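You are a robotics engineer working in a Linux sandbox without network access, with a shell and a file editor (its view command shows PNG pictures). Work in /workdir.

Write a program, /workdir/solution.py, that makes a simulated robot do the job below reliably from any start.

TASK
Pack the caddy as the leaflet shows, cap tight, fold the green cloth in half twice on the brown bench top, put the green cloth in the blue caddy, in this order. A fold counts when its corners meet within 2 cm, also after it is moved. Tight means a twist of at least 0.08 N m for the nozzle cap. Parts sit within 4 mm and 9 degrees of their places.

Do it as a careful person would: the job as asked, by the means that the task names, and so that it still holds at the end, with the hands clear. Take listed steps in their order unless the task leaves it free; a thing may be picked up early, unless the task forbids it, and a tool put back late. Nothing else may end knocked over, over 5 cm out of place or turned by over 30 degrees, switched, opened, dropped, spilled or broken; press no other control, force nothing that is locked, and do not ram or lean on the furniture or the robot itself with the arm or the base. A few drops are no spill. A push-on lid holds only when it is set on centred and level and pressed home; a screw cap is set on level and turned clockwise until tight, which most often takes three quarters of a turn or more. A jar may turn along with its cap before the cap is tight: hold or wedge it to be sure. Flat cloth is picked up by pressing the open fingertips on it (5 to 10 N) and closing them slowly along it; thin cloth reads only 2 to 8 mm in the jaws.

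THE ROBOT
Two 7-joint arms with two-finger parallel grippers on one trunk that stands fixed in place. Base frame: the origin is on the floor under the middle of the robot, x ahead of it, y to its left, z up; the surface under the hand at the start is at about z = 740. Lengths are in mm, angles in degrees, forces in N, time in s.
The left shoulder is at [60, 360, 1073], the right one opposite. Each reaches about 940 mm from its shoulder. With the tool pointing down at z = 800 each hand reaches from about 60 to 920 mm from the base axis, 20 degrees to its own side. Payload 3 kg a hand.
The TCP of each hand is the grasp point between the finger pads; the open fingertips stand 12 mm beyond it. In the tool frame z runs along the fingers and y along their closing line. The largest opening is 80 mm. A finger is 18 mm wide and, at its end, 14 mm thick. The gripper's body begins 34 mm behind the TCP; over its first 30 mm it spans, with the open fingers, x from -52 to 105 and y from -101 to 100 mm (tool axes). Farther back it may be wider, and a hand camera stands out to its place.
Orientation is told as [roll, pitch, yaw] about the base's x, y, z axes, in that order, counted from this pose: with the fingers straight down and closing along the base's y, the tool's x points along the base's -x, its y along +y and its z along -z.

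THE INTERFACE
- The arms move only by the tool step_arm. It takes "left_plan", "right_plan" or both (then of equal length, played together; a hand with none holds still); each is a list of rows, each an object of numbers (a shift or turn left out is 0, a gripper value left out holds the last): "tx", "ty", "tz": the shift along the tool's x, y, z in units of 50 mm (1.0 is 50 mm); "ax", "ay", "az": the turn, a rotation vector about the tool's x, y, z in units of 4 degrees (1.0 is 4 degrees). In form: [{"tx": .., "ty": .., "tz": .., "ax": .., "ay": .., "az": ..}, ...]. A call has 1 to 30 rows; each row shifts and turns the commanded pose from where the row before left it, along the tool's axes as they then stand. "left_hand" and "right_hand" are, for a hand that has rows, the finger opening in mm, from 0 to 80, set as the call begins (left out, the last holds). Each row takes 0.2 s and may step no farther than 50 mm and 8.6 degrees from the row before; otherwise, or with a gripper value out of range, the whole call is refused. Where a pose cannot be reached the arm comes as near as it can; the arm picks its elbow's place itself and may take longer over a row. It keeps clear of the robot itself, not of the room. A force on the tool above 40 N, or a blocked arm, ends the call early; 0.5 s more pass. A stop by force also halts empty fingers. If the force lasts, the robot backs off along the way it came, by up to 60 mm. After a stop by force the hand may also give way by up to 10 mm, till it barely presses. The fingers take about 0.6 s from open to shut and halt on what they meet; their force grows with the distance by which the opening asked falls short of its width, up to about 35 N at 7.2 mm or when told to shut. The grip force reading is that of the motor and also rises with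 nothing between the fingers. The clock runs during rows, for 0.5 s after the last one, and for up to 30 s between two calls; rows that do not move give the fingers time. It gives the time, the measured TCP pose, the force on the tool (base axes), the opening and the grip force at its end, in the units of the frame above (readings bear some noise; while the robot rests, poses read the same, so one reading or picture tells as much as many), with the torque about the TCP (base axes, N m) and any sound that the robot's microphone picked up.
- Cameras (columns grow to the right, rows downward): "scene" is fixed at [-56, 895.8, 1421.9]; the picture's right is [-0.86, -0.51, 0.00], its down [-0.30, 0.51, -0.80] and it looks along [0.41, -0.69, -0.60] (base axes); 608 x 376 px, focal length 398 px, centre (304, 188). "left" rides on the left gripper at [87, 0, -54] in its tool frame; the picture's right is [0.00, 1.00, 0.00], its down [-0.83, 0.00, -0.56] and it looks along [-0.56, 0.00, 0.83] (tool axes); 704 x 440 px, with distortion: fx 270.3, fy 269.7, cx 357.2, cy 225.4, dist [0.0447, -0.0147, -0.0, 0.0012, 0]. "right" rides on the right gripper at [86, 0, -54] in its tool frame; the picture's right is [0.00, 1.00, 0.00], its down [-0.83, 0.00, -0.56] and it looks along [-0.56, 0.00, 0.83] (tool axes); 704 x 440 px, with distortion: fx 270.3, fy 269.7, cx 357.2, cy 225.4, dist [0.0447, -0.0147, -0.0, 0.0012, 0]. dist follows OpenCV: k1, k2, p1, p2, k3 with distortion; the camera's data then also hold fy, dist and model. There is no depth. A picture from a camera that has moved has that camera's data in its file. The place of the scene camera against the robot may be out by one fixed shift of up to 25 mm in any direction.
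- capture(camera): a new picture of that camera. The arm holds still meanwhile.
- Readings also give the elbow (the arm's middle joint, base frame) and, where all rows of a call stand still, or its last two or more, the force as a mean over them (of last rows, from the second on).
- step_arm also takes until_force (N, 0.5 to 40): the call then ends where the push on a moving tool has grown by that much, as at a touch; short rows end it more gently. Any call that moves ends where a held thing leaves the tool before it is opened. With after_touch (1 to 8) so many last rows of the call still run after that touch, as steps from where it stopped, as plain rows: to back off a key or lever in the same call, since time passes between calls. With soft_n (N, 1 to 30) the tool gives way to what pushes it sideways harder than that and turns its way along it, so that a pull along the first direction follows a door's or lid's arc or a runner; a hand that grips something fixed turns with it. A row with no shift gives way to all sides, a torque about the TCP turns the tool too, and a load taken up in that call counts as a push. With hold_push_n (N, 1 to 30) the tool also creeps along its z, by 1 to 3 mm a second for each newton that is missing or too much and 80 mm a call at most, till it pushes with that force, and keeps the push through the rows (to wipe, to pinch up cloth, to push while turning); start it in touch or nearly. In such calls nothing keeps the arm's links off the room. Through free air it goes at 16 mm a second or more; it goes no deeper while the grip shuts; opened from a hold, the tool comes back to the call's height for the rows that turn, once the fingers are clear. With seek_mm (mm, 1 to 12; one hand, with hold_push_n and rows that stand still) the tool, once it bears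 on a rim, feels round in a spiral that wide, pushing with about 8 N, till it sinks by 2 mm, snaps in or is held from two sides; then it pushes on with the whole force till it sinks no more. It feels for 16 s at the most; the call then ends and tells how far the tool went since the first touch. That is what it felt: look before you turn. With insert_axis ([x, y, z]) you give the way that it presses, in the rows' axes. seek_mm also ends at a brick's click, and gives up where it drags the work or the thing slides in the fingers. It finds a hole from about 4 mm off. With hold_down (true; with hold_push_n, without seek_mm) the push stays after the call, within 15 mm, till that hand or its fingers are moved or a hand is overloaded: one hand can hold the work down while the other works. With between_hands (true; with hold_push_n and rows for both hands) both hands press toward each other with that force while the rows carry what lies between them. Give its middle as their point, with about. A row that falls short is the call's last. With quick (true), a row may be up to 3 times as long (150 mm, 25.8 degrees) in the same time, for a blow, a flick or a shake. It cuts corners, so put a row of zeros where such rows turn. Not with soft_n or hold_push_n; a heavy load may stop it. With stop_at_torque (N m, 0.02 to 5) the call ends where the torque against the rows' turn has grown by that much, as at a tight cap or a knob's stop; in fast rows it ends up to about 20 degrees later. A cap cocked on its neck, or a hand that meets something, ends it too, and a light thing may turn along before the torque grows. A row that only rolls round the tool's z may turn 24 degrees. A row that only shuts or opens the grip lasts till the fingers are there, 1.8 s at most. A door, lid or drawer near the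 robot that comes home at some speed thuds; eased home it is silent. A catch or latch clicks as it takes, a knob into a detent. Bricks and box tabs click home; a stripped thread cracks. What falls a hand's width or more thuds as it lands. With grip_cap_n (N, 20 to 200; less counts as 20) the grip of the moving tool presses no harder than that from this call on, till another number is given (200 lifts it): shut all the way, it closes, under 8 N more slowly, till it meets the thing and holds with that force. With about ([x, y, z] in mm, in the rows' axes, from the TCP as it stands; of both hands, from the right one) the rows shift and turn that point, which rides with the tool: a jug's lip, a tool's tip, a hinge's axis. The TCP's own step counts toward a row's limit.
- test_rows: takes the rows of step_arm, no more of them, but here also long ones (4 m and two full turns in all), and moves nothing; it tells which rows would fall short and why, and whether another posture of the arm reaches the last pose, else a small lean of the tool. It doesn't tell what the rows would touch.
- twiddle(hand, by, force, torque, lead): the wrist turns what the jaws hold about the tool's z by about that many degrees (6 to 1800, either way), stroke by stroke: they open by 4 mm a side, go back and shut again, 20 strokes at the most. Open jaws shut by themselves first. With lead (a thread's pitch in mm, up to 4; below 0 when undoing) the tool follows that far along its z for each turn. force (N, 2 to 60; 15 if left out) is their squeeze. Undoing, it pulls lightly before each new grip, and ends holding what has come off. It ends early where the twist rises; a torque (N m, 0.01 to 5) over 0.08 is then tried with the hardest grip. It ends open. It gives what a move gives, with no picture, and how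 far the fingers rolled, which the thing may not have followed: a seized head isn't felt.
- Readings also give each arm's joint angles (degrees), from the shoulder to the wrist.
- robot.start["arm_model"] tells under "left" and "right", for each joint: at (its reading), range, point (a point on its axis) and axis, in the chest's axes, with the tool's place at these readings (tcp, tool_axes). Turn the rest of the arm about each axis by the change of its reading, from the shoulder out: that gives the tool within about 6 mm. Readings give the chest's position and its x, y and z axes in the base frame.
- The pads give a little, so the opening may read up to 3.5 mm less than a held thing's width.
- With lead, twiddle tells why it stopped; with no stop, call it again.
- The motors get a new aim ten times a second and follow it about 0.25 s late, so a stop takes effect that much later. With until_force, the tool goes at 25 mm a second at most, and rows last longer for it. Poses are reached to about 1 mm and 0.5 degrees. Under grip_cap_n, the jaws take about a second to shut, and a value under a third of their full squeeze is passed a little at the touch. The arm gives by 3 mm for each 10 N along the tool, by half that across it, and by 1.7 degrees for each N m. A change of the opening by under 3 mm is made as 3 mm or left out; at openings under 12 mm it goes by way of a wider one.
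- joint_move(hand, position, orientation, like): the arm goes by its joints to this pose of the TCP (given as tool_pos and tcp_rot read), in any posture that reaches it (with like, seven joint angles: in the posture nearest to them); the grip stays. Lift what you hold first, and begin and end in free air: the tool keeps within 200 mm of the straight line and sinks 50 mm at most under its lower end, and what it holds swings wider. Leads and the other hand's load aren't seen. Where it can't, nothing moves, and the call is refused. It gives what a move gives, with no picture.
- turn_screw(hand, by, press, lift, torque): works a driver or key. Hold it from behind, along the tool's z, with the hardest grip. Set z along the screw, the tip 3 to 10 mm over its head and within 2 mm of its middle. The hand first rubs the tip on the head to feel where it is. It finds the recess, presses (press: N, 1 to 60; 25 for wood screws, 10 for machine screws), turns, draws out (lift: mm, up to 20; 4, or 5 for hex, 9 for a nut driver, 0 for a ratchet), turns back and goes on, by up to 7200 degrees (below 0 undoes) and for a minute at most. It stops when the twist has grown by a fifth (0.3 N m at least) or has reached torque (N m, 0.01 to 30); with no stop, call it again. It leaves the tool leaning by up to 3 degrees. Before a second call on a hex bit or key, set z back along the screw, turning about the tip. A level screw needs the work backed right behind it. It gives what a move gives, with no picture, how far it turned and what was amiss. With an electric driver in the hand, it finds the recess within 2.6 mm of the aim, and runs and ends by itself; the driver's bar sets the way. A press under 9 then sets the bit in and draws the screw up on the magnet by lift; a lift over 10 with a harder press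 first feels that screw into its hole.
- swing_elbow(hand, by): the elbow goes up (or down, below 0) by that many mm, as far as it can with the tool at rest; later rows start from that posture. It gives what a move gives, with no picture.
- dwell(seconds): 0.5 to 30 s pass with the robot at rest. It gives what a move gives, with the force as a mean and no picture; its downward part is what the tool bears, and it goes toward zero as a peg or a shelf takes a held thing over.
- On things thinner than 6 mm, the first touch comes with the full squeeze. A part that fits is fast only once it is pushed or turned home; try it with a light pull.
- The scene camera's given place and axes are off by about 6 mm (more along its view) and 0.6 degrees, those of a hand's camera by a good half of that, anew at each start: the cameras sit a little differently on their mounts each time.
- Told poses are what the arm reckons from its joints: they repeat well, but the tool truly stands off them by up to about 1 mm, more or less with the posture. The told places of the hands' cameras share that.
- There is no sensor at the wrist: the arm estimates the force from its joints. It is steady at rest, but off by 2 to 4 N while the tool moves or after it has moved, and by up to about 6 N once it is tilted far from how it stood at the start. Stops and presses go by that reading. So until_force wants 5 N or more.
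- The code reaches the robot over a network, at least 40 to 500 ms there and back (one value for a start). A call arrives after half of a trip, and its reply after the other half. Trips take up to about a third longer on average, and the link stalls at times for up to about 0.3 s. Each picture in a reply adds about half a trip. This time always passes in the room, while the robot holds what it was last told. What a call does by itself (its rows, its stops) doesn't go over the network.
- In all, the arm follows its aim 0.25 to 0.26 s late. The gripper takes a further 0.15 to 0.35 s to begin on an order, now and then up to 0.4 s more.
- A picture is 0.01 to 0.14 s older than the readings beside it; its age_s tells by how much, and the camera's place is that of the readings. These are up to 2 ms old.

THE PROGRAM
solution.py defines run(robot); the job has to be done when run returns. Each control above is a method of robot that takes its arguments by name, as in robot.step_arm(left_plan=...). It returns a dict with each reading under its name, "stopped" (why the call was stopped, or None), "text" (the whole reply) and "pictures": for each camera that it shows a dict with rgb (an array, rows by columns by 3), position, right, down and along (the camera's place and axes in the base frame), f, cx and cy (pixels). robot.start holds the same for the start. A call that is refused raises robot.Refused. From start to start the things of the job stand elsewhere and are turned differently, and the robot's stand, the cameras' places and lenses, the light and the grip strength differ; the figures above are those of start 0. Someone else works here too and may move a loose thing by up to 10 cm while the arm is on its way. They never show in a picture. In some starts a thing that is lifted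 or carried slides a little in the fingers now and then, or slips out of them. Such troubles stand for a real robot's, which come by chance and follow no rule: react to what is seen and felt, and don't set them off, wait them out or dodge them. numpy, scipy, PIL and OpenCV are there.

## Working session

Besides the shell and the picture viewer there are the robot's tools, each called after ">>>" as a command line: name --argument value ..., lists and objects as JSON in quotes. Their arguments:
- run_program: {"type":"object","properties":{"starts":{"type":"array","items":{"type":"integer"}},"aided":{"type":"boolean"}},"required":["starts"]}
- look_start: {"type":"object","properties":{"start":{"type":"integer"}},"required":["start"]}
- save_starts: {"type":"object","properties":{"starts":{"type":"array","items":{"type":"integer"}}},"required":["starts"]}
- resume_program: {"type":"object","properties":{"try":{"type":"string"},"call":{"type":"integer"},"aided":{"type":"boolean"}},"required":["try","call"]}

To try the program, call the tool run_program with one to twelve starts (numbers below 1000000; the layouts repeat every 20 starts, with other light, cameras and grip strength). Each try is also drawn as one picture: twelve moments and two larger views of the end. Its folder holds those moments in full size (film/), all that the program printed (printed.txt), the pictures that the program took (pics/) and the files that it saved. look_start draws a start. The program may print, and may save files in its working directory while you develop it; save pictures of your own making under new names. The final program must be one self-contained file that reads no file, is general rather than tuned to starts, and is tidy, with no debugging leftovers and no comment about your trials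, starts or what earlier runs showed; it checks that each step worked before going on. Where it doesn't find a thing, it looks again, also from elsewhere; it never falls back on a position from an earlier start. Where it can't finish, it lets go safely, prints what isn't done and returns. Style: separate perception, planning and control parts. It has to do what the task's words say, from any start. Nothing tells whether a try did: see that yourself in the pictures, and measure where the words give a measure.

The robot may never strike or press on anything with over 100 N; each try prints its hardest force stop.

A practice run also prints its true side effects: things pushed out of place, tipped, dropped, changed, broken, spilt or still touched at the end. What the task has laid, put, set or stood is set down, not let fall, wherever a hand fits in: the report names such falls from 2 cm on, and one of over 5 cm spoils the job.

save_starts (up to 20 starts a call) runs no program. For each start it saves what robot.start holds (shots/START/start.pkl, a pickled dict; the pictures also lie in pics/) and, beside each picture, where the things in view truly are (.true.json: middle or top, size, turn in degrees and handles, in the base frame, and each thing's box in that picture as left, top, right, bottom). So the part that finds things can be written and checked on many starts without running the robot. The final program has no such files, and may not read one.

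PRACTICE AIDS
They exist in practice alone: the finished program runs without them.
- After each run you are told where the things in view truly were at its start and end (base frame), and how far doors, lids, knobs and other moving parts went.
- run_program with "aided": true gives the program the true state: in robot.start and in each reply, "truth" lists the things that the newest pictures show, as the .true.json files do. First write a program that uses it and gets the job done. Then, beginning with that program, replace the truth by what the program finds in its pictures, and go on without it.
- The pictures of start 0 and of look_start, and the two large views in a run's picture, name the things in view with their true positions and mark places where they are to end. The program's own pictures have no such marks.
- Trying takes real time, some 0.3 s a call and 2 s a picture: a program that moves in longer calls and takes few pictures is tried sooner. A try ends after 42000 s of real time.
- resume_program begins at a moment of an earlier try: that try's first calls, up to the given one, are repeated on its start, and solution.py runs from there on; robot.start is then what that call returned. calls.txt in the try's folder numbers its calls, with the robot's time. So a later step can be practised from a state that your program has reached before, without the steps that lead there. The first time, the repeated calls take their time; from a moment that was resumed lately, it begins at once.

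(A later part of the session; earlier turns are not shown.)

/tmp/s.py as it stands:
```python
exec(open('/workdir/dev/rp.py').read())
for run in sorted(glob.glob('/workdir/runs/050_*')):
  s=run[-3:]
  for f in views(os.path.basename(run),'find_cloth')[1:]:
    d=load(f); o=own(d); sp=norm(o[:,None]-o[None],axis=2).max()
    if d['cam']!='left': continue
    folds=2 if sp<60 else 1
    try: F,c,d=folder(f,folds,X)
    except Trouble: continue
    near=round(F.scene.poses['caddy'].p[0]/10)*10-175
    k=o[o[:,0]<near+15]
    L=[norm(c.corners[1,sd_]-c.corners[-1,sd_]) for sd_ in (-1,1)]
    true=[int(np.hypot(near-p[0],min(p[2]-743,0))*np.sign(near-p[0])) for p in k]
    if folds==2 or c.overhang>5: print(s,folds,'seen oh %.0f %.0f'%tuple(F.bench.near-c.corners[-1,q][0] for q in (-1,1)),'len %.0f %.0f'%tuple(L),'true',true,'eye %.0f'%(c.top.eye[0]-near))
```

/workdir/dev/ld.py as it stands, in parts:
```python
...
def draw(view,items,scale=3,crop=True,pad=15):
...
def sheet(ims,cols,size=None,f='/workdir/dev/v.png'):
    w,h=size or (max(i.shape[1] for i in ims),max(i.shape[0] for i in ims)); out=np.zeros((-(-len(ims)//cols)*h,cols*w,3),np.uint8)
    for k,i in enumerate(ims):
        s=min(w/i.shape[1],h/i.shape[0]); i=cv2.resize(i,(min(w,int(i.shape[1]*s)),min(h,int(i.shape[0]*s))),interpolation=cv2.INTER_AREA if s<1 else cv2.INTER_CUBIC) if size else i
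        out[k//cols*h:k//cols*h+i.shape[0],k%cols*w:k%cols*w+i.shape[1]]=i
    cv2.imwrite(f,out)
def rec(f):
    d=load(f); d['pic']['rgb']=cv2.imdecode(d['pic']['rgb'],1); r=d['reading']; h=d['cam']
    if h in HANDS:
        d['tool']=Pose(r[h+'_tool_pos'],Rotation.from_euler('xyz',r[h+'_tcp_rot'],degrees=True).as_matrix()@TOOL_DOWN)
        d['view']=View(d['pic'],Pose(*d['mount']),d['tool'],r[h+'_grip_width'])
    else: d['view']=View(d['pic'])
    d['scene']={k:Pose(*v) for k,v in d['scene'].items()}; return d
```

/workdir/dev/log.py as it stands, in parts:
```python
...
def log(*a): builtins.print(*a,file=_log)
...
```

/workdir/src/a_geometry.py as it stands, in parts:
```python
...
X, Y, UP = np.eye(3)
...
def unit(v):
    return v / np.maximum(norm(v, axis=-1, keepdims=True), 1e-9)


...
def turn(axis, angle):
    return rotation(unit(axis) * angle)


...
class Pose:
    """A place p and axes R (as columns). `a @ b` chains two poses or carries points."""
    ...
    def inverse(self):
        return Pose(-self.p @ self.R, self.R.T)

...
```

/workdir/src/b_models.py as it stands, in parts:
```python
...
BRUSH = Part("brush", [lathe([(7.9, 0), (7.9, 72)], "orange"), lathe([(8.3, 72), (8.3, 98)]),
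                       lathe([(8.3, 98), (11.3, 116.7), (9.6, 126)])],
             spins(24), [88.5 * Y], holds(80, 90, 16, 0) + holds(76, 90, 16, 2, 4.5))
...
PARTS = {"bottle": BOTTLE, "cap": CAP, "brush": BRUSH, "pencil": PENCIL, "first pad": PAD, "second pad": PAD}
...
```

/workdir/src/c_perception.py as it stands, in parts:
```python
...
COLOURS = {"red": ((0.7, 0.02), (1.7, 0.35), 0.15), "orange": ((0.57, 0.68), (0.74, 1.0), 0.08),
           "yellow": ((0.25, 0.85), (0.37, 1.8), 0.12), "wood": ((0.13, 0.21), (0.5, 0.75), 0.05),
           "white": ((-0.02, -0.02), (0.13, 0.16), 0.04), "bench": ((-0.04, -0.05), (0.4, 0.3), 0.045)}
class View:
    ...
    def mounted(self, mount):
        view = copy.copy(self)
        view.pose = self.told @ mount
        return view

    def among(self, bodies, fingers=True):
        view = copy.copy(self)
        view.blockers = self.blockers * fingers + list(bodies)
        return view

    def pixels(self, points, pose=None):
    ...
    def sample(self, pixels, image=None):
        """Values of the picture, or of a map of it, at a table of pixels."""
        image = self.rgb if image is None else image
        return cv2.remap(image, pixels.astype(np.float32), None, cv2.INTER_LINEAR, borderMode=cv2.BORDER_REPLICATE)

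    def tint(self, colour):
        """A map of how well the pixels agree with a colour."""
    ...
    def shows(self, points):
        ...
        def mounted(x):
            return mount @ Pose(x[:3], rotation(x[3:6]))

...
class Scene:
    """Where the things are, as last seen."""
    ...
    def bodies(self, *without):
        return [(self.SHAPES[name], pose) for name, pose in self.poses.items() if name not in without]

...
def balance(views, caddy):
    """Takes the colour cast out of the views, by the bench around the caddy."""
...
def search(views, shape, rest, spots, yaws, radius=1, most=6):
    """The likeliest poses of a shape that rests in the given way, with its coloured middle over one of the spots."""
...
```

```bash
cd /workdir; for s in 680 688 693 695 699; do echo == $s; grep -nE "enter brush|RECOVER|TAKE|PACKED" runs/054_start$s/log.txt | cut -c1-200 | head -50; done
```

```text
== 680
18:enter brush [ 452.9 -269.   745.4]/[0.  0.1] q0.62 err [0.  1.  0.4] true [453.0, -270.0, 808.0] yaw -90.0 tilt 0 [0.0s]
23:== TAKE bottle
56:== TAKE cap
84:== TAKE cap
128:== TAKE brush
160:== TAKE pencil
217:== TAKE first pad
248:== TAKE second pad
295:enter brush [ 455.  -168.6  745.8]/[105.1   0.1] q0.23 err [ 0.1  0.3 -0.2] true [455.0, -169.0, 809.0] yaw 60.0 tilt 0 [0.0s]
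312:enter brush [ 455.3 -168.9  745.9]/[-0.  0.] q0.34 err [ 0.3  0.1 -0.1] true [455.0, -169.0, 809.0] yaw 60.0 tilt 0 [0.0s]
316:== RECOVER the brush is not to be seen
333:enter brush [ 455.3 -168.9  745.9]/[0.1 0. ] q0.21 err [ 0.3  0.1 -0.1] true [455.0, -169.0, 809.0] yaw 60.0 tilt 0 [0.0s]
352:enter brush [ 455.4 -168.7  745.8]/[-0.  0.] q0.33 err [ 0.4  0.3 -0.2] true [455.0, -169.0, 809.0] yaw 60.0 tilt 0 [0.0s]
356:== RECOVER the brush is not to be seen
373:enter brush [ 455.4 -168.6  745.9]/[0.1 0. ] q0.24 err [ 0.4  0.4 -0.1] true [455.0, -169.0, 809.0] yaw 60.0 tilt 0 [0.0s]
390:enter brush [ 455.5 -168.7  745.8]/[-0.  0.] q0.36 err [ 0.5  0.3 -0.2] true [455.0, -169.0, 809.0] yaw 60.0 tilt 0 [0.0s]
394:== RECOVER the brush is not to be seen
411:enter brush [ 455.2 -168.8  746. ]/[0.2 0. ] q0.21 err [0.2 0.2 0. ] true [455.0, -169.0, 809.0] yaw 60.0 tilt 0 [0.0s]
428:enter brush [ 455.2 -168.6  746. ]/[-0.  0.] q0.33 err [0.2 0.4 0. ] true [455.0, -169.0, 809.0] yaw 60.0 tilt 0 [0.0s]
432:== RECOVER the brush is not to be seen
449:enter brush [ 455.4 -168.8  745.8]/[0.1 0. ] q0.22 err [ 0.4  0.2 -0.2] true [455.0, -169.0, 809.0] yaw 60.0 tilt 0 [0.0s]
466:enter brush [ 455.5 -168.7  745.7]/[-0.  0.] q0.36 err [ 0.5  0.3 -0.3] true [455.0, -169.0, 809.0] yaw 60.0 tilt 0 [0.0s]
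470:== RECOVER the brush is not to be seen
489:enter brush [ 455.2 -169.1  745.9]/[0.2 0. ] q0.21 err [ 0.2 -0.  -0.1] true [455.0, -169.0, 809.0] yaw 60.0 tilt 0 [0.0s]
506:enter brush [ 455.4 -168.7  745.6]/[-0.  0.] q0.34 err [ 0.4  0.3 -0.4] true [455.0, -169.0, 809.0] yaw 60.0 tilt 0 [0.0s]
510:== RECOVER the brush is not to be seen
527:enter brush [ 455.3 -168.7  745.9]/[0. 0.] q0.21 err [ 0.3  0.3 -0.1] true [455.0, -169.0, 809.0] yaw 60.0 tilt 0 [0.0s]
544:enter brush [ 455.6 -168.7  745.9]/[-0.  0.] q0.33 err [ 0.6  0.4 -0.1] true [455.0, -169.0, 809.0] yaw 60.0 tilt 0 [0.0s]
548:== RECOVER the brush is not to be seen
549:== PACKED False
569:== RECOVER
586:== RECOVER
603:== RECOVER
620:== RECOVER
== 688
18:enter brush [ 552.2 -319.7  744.2]/[0.1 0. ] q0.64 err [-0.8  0.3 -0.8] true [553.0, -320.0, 808.0] yaw -90.0 tilt 0 [0.0s]
23:== TAKE bottle
55:== TAKE cap
99:== TAKE brush
131:== TAKE pencil
163:== TAKE first pad
195:== TAKE second pad
243:enter brush [ 554.5 -219.9  745.5]/[0.1 0. ] q0.30 err [-0.5  0.1 -0.5] true [555.0, -220.0, 809.0] yaw -150.0 tilt 0 [0.0s]
260:enter brush [ 554.6 -219.9  745.6]/[-0.1  0. ] q0.46 err [-0.4  0.2 -0.4] true [555.0, -220.0, 809.0] yaw -150.0 tilt 0 [0.0s]
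264:== RECOVER the brush is not to be seen
281:enter brush [ 554.6 -220.   745.4]/[-0.  0.] q0.32 err [-0.4  0.  -0.6] true [555.0, -220.0, 809.0] yaw -150.0 tilt 0 [0.0s]
298:enter brush [ 554.7 -220.   745.5]/[-0.1  0. ] q0.45 err [-0.3  0.  -0.5] true [555.0, -220.0, 809.0] yaw -150.0 tilt 0 [0.0s]
302:== RECOVER the brush is not to be seen
321:enter brush [ 554.6 -219.9  745.6]/[0.1 0. ] q0.29 err [-0.4  0.1 -0.4] true [555.0, -220.0, 809.0] yaw -150.0 tilt 0 [0.0s]
338:enter brush [ 554.5 -219.8  746. ]/[-0.  0.] q0.45 err [-0.5  0.2  0. ] true [555.0, -220.0, 809.0] yaw -150.0 tilt 0 [0.0s]
342:== RECOVER the brush is not to be seen
359:enter brush [ 554.6 -219.9  745.5]/[0.1 0. ] q0.31 err [-0.4  0.1 -0.5] true [555.0, -220.0, 809.0] yaw -150.0 tilt 0 [0.0s]
376:enter brush [ 554.6 -219.8  745.8]/[-0.  0.] q0.46 err [-0.3  0.3 -0.2] true [555.0, -220.0, 809.0] yaw -150.0 tilt 0 [0.0s]
380:== RECOVER the brush is not to be seen
399:enter brush [ 554.4 -220.1  745.6]/[-0.  0.] q0.40 err [-0.6 -0.1 -0.4] true [555.0, -220.0, 809.0] yaw -150.0 tilt 0 [0.0s]
416:enter brush [ 554.6 -220.   746.1]/[-0.1  0. ] q0.54 err [-0.4  0.   0.1] true [555.0, -220.0, 809.0] yaw -150.0 tilt 0 [0.0s]
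420:== PACKED True
534:== RECOVER
579:== RECOVER
== 693
20:enter brush [ 603.6 -369.2  744.9]/[0.  0.1] q0.66 err [ 0.7  0.8 -0.1] true [603.0, -370.0, 808.0] yaw -90.0 tilt 0 [0.0s]
25:== TAKE bottle
57:== TAKE cap
101:== TAKE brush
133:== TAKE pencil
166:== TAKE first pad
199:== TAKE second pad
246:enter brush [ 606.4 -268.6  746. ]/[-0.7  0. ] q0.32 err [ 0.4  0.4 -0. ] true [606.0, -269.0, 809.0] yaw -150.0 tilt 0 [0.0s]
263:enter brush [ 606.4 -268.7  746.2]/[-0.7  0. ] q0.43 err [0.5 0.3 0.2] true [606.0, -269.0, 809.0] yaw -150.0 tilt 0 [0.0s]
267:== RECOVER the brush is not to be seen
284:enter brush [ 606.5 -268.8  745.8]/[-0.8  0. ] q0.32 err [ 0.5  0.2 -0.2] true [606.0, -269.0, 809.0] yaw -150.0 tilt 0 [0.0s]
301:enter brush [ 606.4 -268.8  746. ]/[-0.7  0. ] q0.43 err [ 0.5  0.2 -0. ] true [606.0, -269.0, 809.0] yaw -150.0 tilt 0 [0.0s]
305:== RECOVER the brush is not to be seen
324:enter brush [ 606.6 -268.9  746.2]/[-0.7  0. ] q0.32 err [0.6 0.1 0.2] true [606.0, -269.0, 809.0] yaw -150.0 tilt 0 [0.0s]
341:enter brush [ 606.5 -268.9  746.1]/[-0.7  0. ] q0.44 err [0.5 0.1 0.1] true [606.0, -269.0, 809.0] yaw -150.0 tilt 0 [0.0s]
345:== RECOVER the brush is not to be seen
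362:enter brush [ 606.5 -268.6  746.2]/[-0.7  0. ] q0.39 err [0.5 0.4 0.2] true [606.0, -269.0, 809.0] yaw -150.0 tilt 0 [0.0s]
379:enter brush [ 606.4 -268.8  746. ]/[-0.8  0. ] q0.50 err [0.5 0.2 0. ] true [606.0, -269.0, 809.0] yaw -150.0 tilt 0 [0.0s]
383:== PACKED True
== 695
18:enter brush [ 604.  -269.6  744.3]/[0.2 0. ] q0.67 err [ 1.1  0.4 -0.7] true [603.0, -270.0, 808.0] yaw -90.0 tilt 0 [0.0s]
23:== TAKE bottle
56:== TAKE cap
101:== TAKE brush
133:== TAKE pencil
165:== TAKE first pad
197:== TAKE second pad
244:enter brush [ 606.8 -168.6  745.5]/[105.1   0.2] q0.32 err [ 0.6  0.2 -0.5] true [606.0, -169.0, 809.0] yaw 60.0 tilt 0 [0.0s]
261:enter brush [ 606.6 -168.9  745.5]/[-0.  0.] q0.44 err [ 0.6  0.1 -0.5] true [606.0, -169.0, 809.0] yaw 60.0 tilt 0 [0.0s]
265:== RECOVER the brush is not to be seen
282:enter brush [ 606.6 -168.9  745.7]/[-0.  0.] q0.30 err [ 0.6  0.1 -0.3] true [606.0, -169.0, 809.0] yaw 60.0 tilt 0 [0.0s]
299:enter brush [ 606.7 -168.9  745.5]/[0.1 0. ] q0.45 err [ 0.7  0.1 -0.5] true [606.0, -169.0, 809.0] yaw 60.0 tilt 0 [0.0s]
303:== RECOVER the brush is not to be seen
320:enter brush [ 606.5 -168.8  745.7]/[-0.  0.] q0.31 err [ 0.5  0.2 -0.3] true [606.0, -169.0, 809.0] yaw 60.0 tilt 0 [0.0s]
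337:enter brush [ 606.5 -168.9  745.5]/[0. 0.] q0.46 err [ 0.5  0.1 -0.5] true [606.0, -169.0, 809.0] yaw 60.0 tilt 0 [0.0s]
341:== RECOVER the brush is not to be seen
360:enter brush [ 606.5 -168.9  745.9]/[0. 0.] q0.33 err [ 0.5  0.1 -0.1] true [606.0, -169.0, 809.0] yaw 60.0 tilt 0 [0.0s]
377:enter brush [ 606.7 -169.   745.1]/[0. 0.] q0.47 err [ 0.7  0.  -0.9] true [606.0, -169.0, 809.0] yaw 60.0 tilt 0 [0.0s]
381:== PACKED True
504:== RECOVER
547:== RECOVER
== 699
18:enter brush [ 553.7 -369.9  745.1]/[-0.1  0. ] q0.60 err [0.8 0.1 0.1] true [553.0, -370.0, 808.0] yaw -90.0 tilt 0 [0.0s]
23:== TAKE brush
50:== TAKE bottle
83:== TAKE cap
97:== RECOVER the fingers did not close on the cap
117:enter brush [609.  -63.5 753.9]/[-90.1  88.5] q0.44 err [ 1.8 -0.5 -0.4] true [607.0, -126.0, 756.0] yaw 6.0 tilt 88 [0.0s]
134:enter brush [ 554.1 -371.2  745.8]/[-0.1  0. ] q0.01 err [ -52.9 -245.2   52.8] true [607.0, -126.0, 756.0] yaw 6.0 tilt 88 [0.0s]
138:== RECOVER the brush is not to be seen
155:enter brush [ 554.9 -372.5  745.5]/[-0.1  0. ] q0.00 err [ -52.1 -246.5   52.5] true [607.0, -126.0, 756.0] yaw 6.0 tilt 88 [0.0s]
174:enter brush [ 554.2 -371.   745.9]/[-0.1  0. ] q0.01 err [ -52.8 -245.    52.9] true [607.0, -126.0, 756.0] yaw 6.0 tilt 88 [0.0s]
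178:== RECOVER the brush is not to be seen
195:enter brush [ 555.4 -371.9  745.7]/[-0.1  0. ] q0.00 err [ -51.6 -246.    52.7] true [607.0, -126.0, 756.0] yaw 6.0 tilt 88 [0.0s]
212:enter brush [ 554.2 -371.   745.9]/[-0.1  0. ] q0.01 err [ -52.8 -245.    52.9] true [607.0, -126.0, 756.0] yaw 6.0 tilt 88 [0.0s]
216:== RECOVER the brush is not to be seen
235:enter brush [ 554.3 -371.4  745.8]/[-0.2  0. ] q0.00 err [ -52.8 -245.4   52.8] true [607.0, -126.0, 756.0] yaw 6.0 tilt 88 [0.0s]
256:enter brush [ 554.  -371.   745.9]/[-0.1  0.1] q0.01 err [ -53.  -245.    52.9] true [607.0, -126.0, 756.0] yaw 6.0 tilt 88 [0.0s]
260:== RECOVER the brush is not to be seen
279:enter brush [ 554.9 -371.7  745.8]/[-0.1  0. ] q0.00 err [ -52.1 -245.7   52.8] true [607.0, -126.0, 756.0] yaw 6.0 tilt 88 [0.0s]
298:enter brush [ 553.8 -370.2  746.1]/[-0.  0.] q0.01 err [ -53.2 -244.3   53.1] true [607.0, -126.0, 756.0] yaw 6.0 tilt 88 [0.0s]
302:== RECOVER the brush is not to be seen
319:enter brush [ 555.1 -372.7  745.6]/[-0.1  0. ] q0.00 err [ -51.9 -246.7   52.6] true [607.0, -126.0, 756.0] yaw 6.0 tilt 88 [0.0s]
336:enter brush [ 554.1 -370.9  745.8]/[-0.1  0. ] q0.01 err [ -52.9 -244.9   52.8] true [607.0, -126.0, 756.0] yaw 6.0 tilt 88 [0.0s]
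340:== RECOVER the brush is not to be seen
359:enter brush [ 555.3 -371.5  745.8]/[-0.1  0. ] q0.00 err [ -51.7 -245.6   52.8] true [607.0, -126.0, 756.0] yaw 6.0 tilt 88 [0.0s]
378:enter brush [ 554.  -371.6  746. ]/[-0.1  0.1] q0.01 err [ -53.1 -245.6   53. ] true [607.0, -126.0, 756.0] yaw 6.0 tilt 88 [0.0s]
382:== RECOVER the brush is not to be seen
383:== PACKED False
```

```bash
cd /workdir; cat dev/t7.py dev/ld.py dev/sub.py; ls runs/054_start680 | head -20; ls runs | grep 054
```

```text
exec(open('/workdir/dev/ld.py').read())
exec(open('/workdir/dev/truth.py').read())
_e=Finder.enter; Q={}
def ent(s,name,pose,q,least): Q[name]=q; return _e(s,name,pose,q,least)
Finder.enter=ent; ims=[]
for a in sys.argv[1:]:
    a=glob.glob(f'runs/*_start{a}')[-1] if a.isdigit() else 'runs/'+a; n=int(a.split('start')[1]); t=time.time()
    W=layout(n); views=[rec(f'{a}/v00{k}.pkl')['view'] for k in range(0,5)]
    c,q0=find_caddy(views[0]); c=c if q0>.6 else W['caddy']
    m,caddy,q=calibrate(views,c); views=[v.mounted(m) for v in views]; sc=Scene(); sc.poses['caddy']=caddy; F=Finder(sc,views); out=[]
    for name in ['rack','leaflet',*PARTS]:
        ok=F.part(name) if name in PARTS else F.fixture(name)
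        if not ok: out.append('%s MISSING %.2f'%(name,Q[name])); continue
        mid=PARTS[name].middle if name in PARTS else vec(0,0,0); e=min((sc.poses[name]@mid-W[k]@mid for k in W if PARTS.get(k,k)==PARTS.get(name,name)),key=norm)
        out.append('%s %.2f %.1f'%(name[:3],Q[name],norm(e)))
    cl=F.clutter(); print(n,'%.2f %.2f'%(q0,q),' | '.join(out),len(cl),'%.0fs'%(time.time()-t),flush=True)
    im=draw(views[1],sc.bodies(),1,False)
    for u,z in zip(views[1].pixels(cl),cl[:,2]): cv2.circle(im,tuple(map(int,u)),0,(255,0,255) if z>770 else (255,255,0))
    ims.append(im)
sheet(ims[:4],2,f='dev/v%s.png'%os.environ.get('O',''))
import resource; print("MB",resource.getrusage(0).ru_maxrss/1e3)
import glob,pickle,os,sys,time
for _f in sorted(glob.glob('/workdir/src/[a-y]_*.py')): exec(compile(open(_f).read(),_f,'exec'))
np.set_printoptions(precision=2,suppress=True,linewidth=200)
def load(f): return pickle.load(open(f,'rb'))
def draw(view,items,scale=3,crop=True,pad=15):
    im=cv2.resize(view.rgb[...,::-1].clip(0,255).astype(np.uint8),None,fx=scale,fy=scale,interpolation=cv2.INTER_CUBIC); allp=[]
    for shape,pose in items:
        e=shape.visible_edges(pose.inverse()@view.pose.p); P=pose@e.points; P=P[view.shows(P)] if len(P) else P
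        if not len(P): continue
        px=view.pixels(P); allp.append(px)
        for u in (px+.5)*scale-.5: cv2.circle(im,tuple(int(round(a*8)) for a in u),8,(0,255,0),-1,cv2.LINE_AA,3)
    if crop and allp:
        a=np.vstack(allp); lo=np.maximum(a.min(0)-pad,0)*scale; hi=(a.max(0)+pad)*scale; im=im[int(lo[1]):int(hi[1]),int(lo[0]):int(hi[0])]
    return im
def sheet(ims,cols,size=None,f='/workdir/dev/v.png'):
    w,h=size or (max(i.shape[1] for i in ims),max(i.shape[0] for i in ims)); out=np.zeros((-(-len(ims)//cols)*h,cols*w,3),np.uint8)
    for k,i in enumerate(ims):
        s=min(w/i.shape[1],h/i.shape[0]); i=cv2.resize(i,(min(w,int(i.shape[1]*s)),min(h,int(i.shape[0]*s))),interpolation=cv2.INTER_AREA if s<1 else cv2.INTER_CUBIC) if size else i
        out[k//cols*h:k//cols*h+i.shape[0],k%cols*w:k%cols*w+i.shape[1]]=i
    cv2.imwrite(f,out)
def rec(f):
    d=load(f); d['pic']['rgb']=cv2.imdecode(d['pic']['rgb'],1); r=d['reading']; h=d['cam']
    if h in HANDS:
        d['tool']=Pose(r[h+'_tool_pos'],Rotation.from_euler('xyz',r[h+'_tcp_rot'],degrees=True).as_matrix()@TOOL_DOWN)
        d['view']=View(d['pic'],Pose(*d['mount']),d['tool'],r[h+'_grip_width'])
    else: d['view']=View(d['pic'])
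    d['scene']={k:Pose(*v) for k,v in d['scene'].items()}; return d
def sub(f,a,b):
    s=open(f).read(); assert s.count(a)==1,(f,a[:60],s.count(a)); open(f,'w').write(s.replace(a,b))
A,B,C,D,E,F,G,Z=['/workdir/src/%s.py'%n for n in('a_geometry','b_models','c_perception','d_planning','e_control','f_packing','g_folding','z_run')]
def between(f,a,b,new):
    s=open(f).read(); i=s.index(a); j=s.index(b,i) if b else len(s); open(f,'w').write(s[:i]+new+s[j:])
T='/workdir/src/d_two_hands.py'; S='/workdir/src/c_sight.py'
calls.txt
film
film.png
log.txt
pics
printed.txt
solution.py
v000.pkl
v001.pkl
v002.pkl
v003.pkl
v004.pkl
v005.pkl
v006.pkl
v007.pkl
v008.pkl
v009.pkl
v010.pkl
v011.pkl
v012.pkl
054_start680
054_start682
054_start683
054_start685
054_start686
054_start687
054_start688
054_start693
054_start695
054_start697
054_start698
054_start699
```

```bash
cd /workdir; sed -n 270,297p runs/054_start680/log.txt | cut -c1-160; sed -n 98,120p runs/054_start699/log.txt | cut -c1-160
```

```text
   #162 step_ t404(1342) push_in  r [324.8, -170.4, 830.2] [0.2, 20.0, 0.0] F[-4.4, 2.0, 0.7] w40.0 q[13, 2, 19, 158, 16, 38, 18] 
   #163 step_ t406(1350) push_in {'until_force': 6} r [325.5, -169.1, 816.7] [0.2, 20.0, 0.1] F[-4.0, 0.5, 1.1] w40.0 q[13, 5, 19, 157, 16, 36, 18] 
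   #164 step_ t409(1360) push_in {'until_force': 8} r [325.7, -169.2, 801.1] [0.2, 20.0, 0.1] F[-3.1, 1.2, -2.1] w40.0 q[13, 9, 19, 157, 15, 33, 18] ["stopped i
   #165 step_ t410(1364) grip  r [325.7, -169.2, 801.2] [0.2, 20.0, 0.1] F[-3.1, 1.3, -2.2] w49.0 q[13, 9, 19, 157, 15, 33, 18] 
   #166 step_ t412(1366) let_go  r [341.3, -169.3, 844.2] [0.2, 20.0, 0.1] F[-4.1, 0.4, -0.7] w49.0 q[12, 1, 18, 155, 15, 42, 18] 
   #167 pic v040 step>insert>let_go>look
   #168 step_ t413(1369) withdraw  r [340.9, -168.5, 920.1] [0.2, 19.9, 0.1] F[-1.7, 1.1, -1.3] w49.0 q[13, -12, 18, 154, 16, 56, 18] 
   #169 step_ t415(1372) withdraw  r [378.1, -168.0, 1050.8] [0.2, 20.0, 0.1] F[-3.4, -0.6, -2.2] w49.0 q[11, -19, 15, 139, 13, 78, 19] 
refit second pad [ 325.3 -168.7  745.9]/[-0.2  0.5] q0.82 err [-0.5  0.5 -0.1] true [326.0, -169.0, 776.0] yaw -90.0 tilt 0 [0.0s]
   #170 step_ t416(1374) grip  r [378.1, -167.9, 1050.6] [0.2, 20.0, 0.1] F[-3.3, -0.4, -2.3] w80.0 q[11, -19, 15, 139, 13, 78, 19] 
   #171 step_ t418(1378) enter  r [543.2, -147.9, 1136.9] [-0.3, 33.3, -0.1] F[-3.9, -0.5, -1.2] w80.0 q[9, 16, 12, 86, 8, 109, 22] 
   #172 pic v041 survey>overview>look_from>look
   #173 step_ t420(1384) enter  r [381.8, -228.8, 987.2] [-0.1, 13.6, 0.0] F[-2.8, 1.1, -0.8] w80.0 q[8, -21, 12, 152, 10, 62, 13] 
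   #174 pic v042 survey>look_from>look
   #175 step_ t422(1389) enter  r [463.0, -101.2, 1010.7] [-0.2, -2.6, -45.0] F[-4.2, 1.3, 0.8] w80.0 q[5, -8, 28, 137, 2, 50, 77] 
   #176 pic v043 survey>look_from>look
   #177 step_ t427(1398) enter  r [589.9, -171.3, 984.9] [-0.1, 25.3, 90.3] F[-3.1, 0.1, -2.9] w80.0 q[2, 16, 26, 112, -31, 70, -47] 
   #178 pic v044 survey>look_from>look
   #179 step_ t429(1404) enter  r [456.0, -346.1, 999.7] [-0.4, -8.1, 80.2] F[-2.8, 0.0, -1.8] w80.0 q[-8, -22, 8, 153, 15, 48, -91] 
   #180 pic v045 survey>look_from>look
calibrate [-0.   0.2 -3.7] [-0.07, -0.21, -0.05] [419.4 -59.5 739.9]/[0. 0.] q0.74 [2.8s]
enter rack [ 387.6 -269.8  740.6]/[0.1 0.1] q0.78  [0.0s]
enter leaflet [699.6 -24.7 740.2]/[-0.3  0.1] q0.54  [0.0s]
enter bottle [ 512.6 -169.4  745.9]/[0. 0.] q0.67 err [-0.4  0.6 -0.1] true [513.0, -170.0, 801.0] yaw -90.0 tilt 0 [0.0s]
enter cap [ 512.7 -169.8  841.8]/[0. 0.] q0.79 err [-0.3  0.2 -0.2] true [513.0, -170.0, 862.0] yaw 122.0 tilt 0 [0.0s]
enter brush [ 455.  -168.6  745.8]/[105.1   0.1] q0.23 err [ 0.1  0.3 -0.2] true [455.0, -169.0, 809.0] yaw 60.0 tilt 0 [0.0s]
enter pencil [ 412.4 -169.6  745.8]/[0. 0.] q0.63 err [-0.6  0.4 -0.4] true [413.0, -170.0, 807.0] yaw -91.0 tilt 0 [0.0s]
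enter first pad [ 369.9 -169.8  745.7]/[0. 0.] q0.67 err [-0.1  0.2 -0.3] true [370.0, -170.0, 776.0] yaw 90.0 tilt 0 [0.0s]
   #61 step_ t167(616) withdraw  r [551.4, -416.6, 820.5] [0.3, 0.1, 90.0] F[-1.2, -0.3, -0.5] w39.0 q[-8, 18, 1, 138, -1, 24, -96] 
   #62 step_ t168(620) withdraw  r [550.8, -416.4, 917.2] [0.3, 0.1, 90.0] F[0.6, -0.8, -0.9] w39.0 q[-8, 5, 2, 138, 0, 37, -96] 
   #63 step_ t170(624) withdraw  r [550.9, -416.0, 1051.0] [0.2, 0.1, 90.0] F[-0.3, -1.1, -0.5] w39.0 q[-8, -8, 1, 131, 0, 57, -96] 
   #64 step_ t172(630) grip  r [551.1, -416.0, 1050.6] [0.3, 0.1, 90.0] F[-0.2, -1.1, -0.4] w80.0 q[-8, -8, 1, 130, 0, 57, -96] 
   #65 step_ t176(637) enter  r [543.0, -149.4, 1137.6] [-0.1, 33.0, -0.3] F[0.4, -1.9, -1.4] w80.0 q[6, 16, 15, 87, 8, 109, 22] 
   #66 pic v016 survey>overview>look_from>look
   #67 step_ t178(648) enter  r [483.2, -330.1, 986.8] [0.1, 13.5, 0.1] F[0.5, -1.2, -1.5] w80.0 q[-3, -7, 7, 138, 2, 63, 2] 
   #68 pic v017 survey>look_from>look
   #69 step_ t181(656) enter  r [565.1, -202.3, 1009.8] [0.0, -2.6, -45.0] F[-1.0, -1.7, 0.9] w80.0 q[2, 0, 16, 128, -3, 50, 65] 
   #70 pic v018 survey>look_from>look
   #71 step_ t186(674) enter  r [691.4, -273.2, 984.4] [-0.1, 25.2, 90.1] F[-0.9, 0.1, 0.4] w80.0 q[-4, 25, 22, 98, -36, 70, -58] 
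   #72 pic v019 survey>look_from>look
   #73 step_ t189(683) enter  r [558.0, -446.6, 999.3] [-0.2, -7.9, 80.0] F[0.0, -0.8, -0.7] w80.0 q[-29, -2, 17, 132, 11, 50, -99] 
   #74 pic v020 survey>look_from>look
calibrate [ 2.7 -1.3 -4. ] [-0.24, 0.05, 0.17] [ 521.2 -160.4  739.6]/[-0.1  0. ] q0.75 [3.2s]
enter rack [ 488.9 -370.8  740.3]/[-0.1  0.1] q0.81  [0.0s]
enter leaflet [ 808.5 -192.5  739.7]/[4.1 0.1] q0.44  [0.0s]
enter bottle [ 615.2 -269.6  745.7]/[-0.1  0. ] q0.66 err [ 1.2 -0.6 -0.3] true [614.0, -269.0, 801.0] yaw 180.0 tilt 0 [0.0s]
enter cap [ 541.4 -425.7  754.4]/[-2.1 90. ] q0.77 err [ 1.4 -0.4  0.4] true [560.0, -426.0, 754.0] yaw -92.0 tilt 90 [0.0s]
enter brush [609.  -63.5 753.9]/[-90.1  88.5] q0.44 err [ 1.8 -0.5 -0.4] true [607.0, -126.0, 756.0] yaw 6.0 tilt 88 [0.0s]
enter pencil [ 507.7 -370.7  744.9]/[-0.1  0.1] q0.66 err [ 0.8 -0.7 -0.3] true [507.0, -370.0, 806.0] yaw -90.0 tilt 0 [0.0s]
enter first pad [ 728.7 -295.7  739.6]/[72.4  0. ] q0.78 err [ 1.7 -0.7 -0.4] true [727.0, -295.0, 770.0] yaw -18.0 tilt 0 [0.0s]
enter second pad [ 383.3 -422.3  738.8]/[66.   0.1] q0.77 err [ 0.3 -0.3 -1.2] true [383.0, -422.0, 770.0] yaw 156.0 tilt 0 [0.0s]
```

```bash
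cd /workdir; cat > /tmp/v1.py <<'E'
exec(open('/workdir/dev/ld.py').read())
ims=[]
for run,ks,p in (('054_start680',range(41,46),Pose((455,-169,746))),('054_start699',range(16,21),Pose((609,-63.5,753.9),turn(UP,-90)@turn(Y,88.5)))):
    for k in ks:
        d=rec(f'runs/{run}/v{k:03d}.pkl'); v=d['view']
        ims.append(draw(v,[(BRUSH.shape,p)],4,True,25))
sheet(ims,5,(380,450))
E
OMP_NUM_THREADS=1 python3 /tmp/v1.py
```

```text
(no output)
```

View /workdir/dev/v.png

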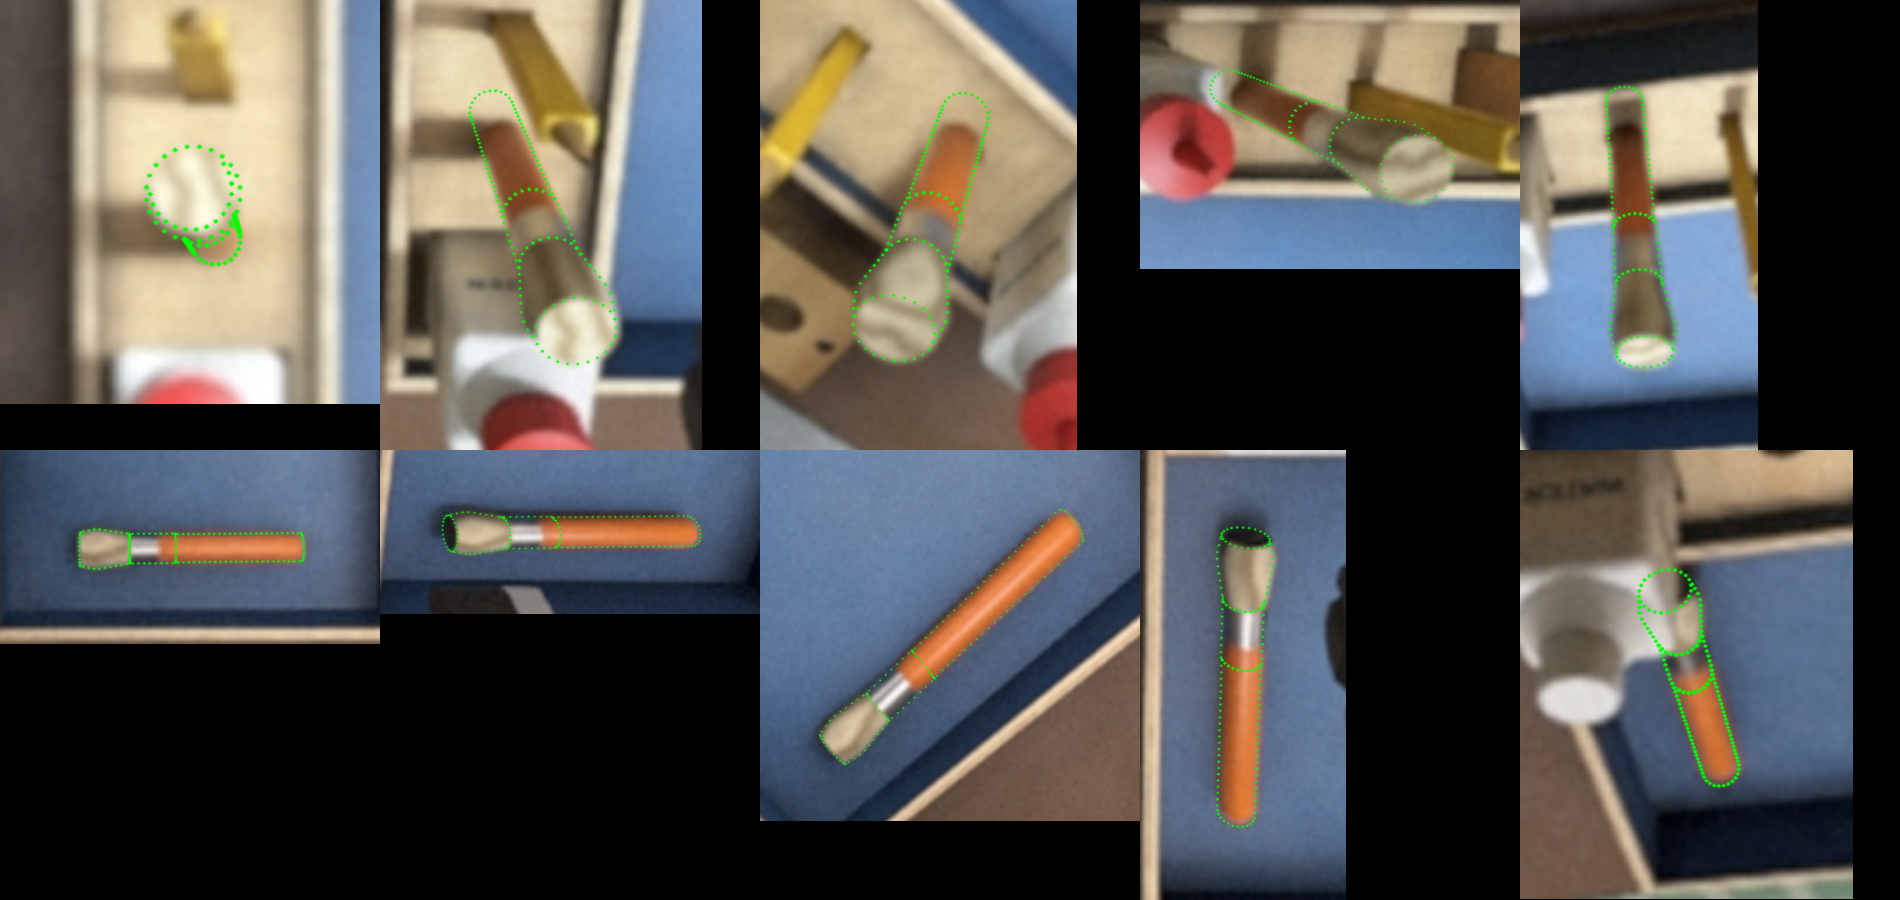

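```bash
cd /workdir; cat > /tmp/v2.py <<'E'
exec(open('/workdir/dev/ld.py').read())
import re
rows={}
for run in sorted(glob.glob('runs/054_*')+glob.glob('runs/046_*')+glob.glob('runs/045_*')):
    fs=sorted(glob.glob(run+'/v*.pkl')); 
    ws=[]
    try: L=open(run+'/log.txt').read().split('\n')
    except: continue
    # surveys
    k0=[int(re.search(r'pic v(\d+)',l).group(1)) for l in L if 'survey>overview>look_from>look' in l]
    for k in list(dict.fromkeys(k0[:2]+k0[-1:])):
        try:
            ds=[rec(f'{run}/v{j:03d}.pkl') for j in range(k,k+6)]
        except Exception as e: continue
        if not all('survey' in d['where'] for d in ds[:5]): continue
        sc=Scene(); sc.poses=dict(ds[5]['scene'])
        if 'caddy' not in sc.poses or ds[5]['cam']!='right': continue
        m=Pose(*ds[5]['mount']); views=[d['view'].mounted(m) for d in ds[:5]]
        balance(views,sc.poses['caddy'])
        for name in PARTS:
            if name not in sc.poses: continue
            pose=sc.poses[name]; shape=PARTS[name].shape; core=pose@shape.core
            for v in views:
                v=v.among(sc.bodies(name)); ok=v.shows(core+unit(v.pose.p-core)*15)
                c=v.sample(v.pixels(core[None]),v.chroma)[0][ok]; t=v.sample(v.pixels(core[None]),v.tint(shape.solids[0].colour))[0][ok]
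                inc=abs((sc.poses['caddy'].inverse()@pose.p)[:2]).max()<148 and pose.p[1]>sc.poses['caddy'].p[1]-145
                rows.setdefault((shape.solids[0].colour,inc),[]).extend(np.c_[c,t])
pickle.dump(rows,open('/tmp/rows.pkl','wb'))
ims=[]
for (col,inc),r in sorted(rows.items()):
    r=np.array(r); im=np.full((400,400,3),255,np.uint8); S=180; f=lambda c:(int(40+c[0]*S),int(360-c[1]*S))
    for c in r: cv2.circle(im,f(c),0,(0,0,0))
    a,b,w=COLOURS[col]; cv2.line(im,f(a),f(b),(0,0,255)); cv2.circle(im,f(a),int(w*S),(0,0,255)); cv2.circle(im,f(b),int(w*S),(0,0,255))
    for g in np.arange(0,2.1,.5): cv2.line(im,f((g,-.05)),f((g,.0)),(255,0,0)); cv2.line(im,f((-.05,g)),f((0,g)),(255,0,0))
    cv2.putText(im,f'{col} {inc} {r[:,2].mean():.2f}',(100,20),0,.6,(0,0,0)); ims.append(im)
sheet(ims,4)
E
OMP_NUM_THREADS=1 timeout 550 python3 /tmp/v2.py
```

```text
(no output)
```

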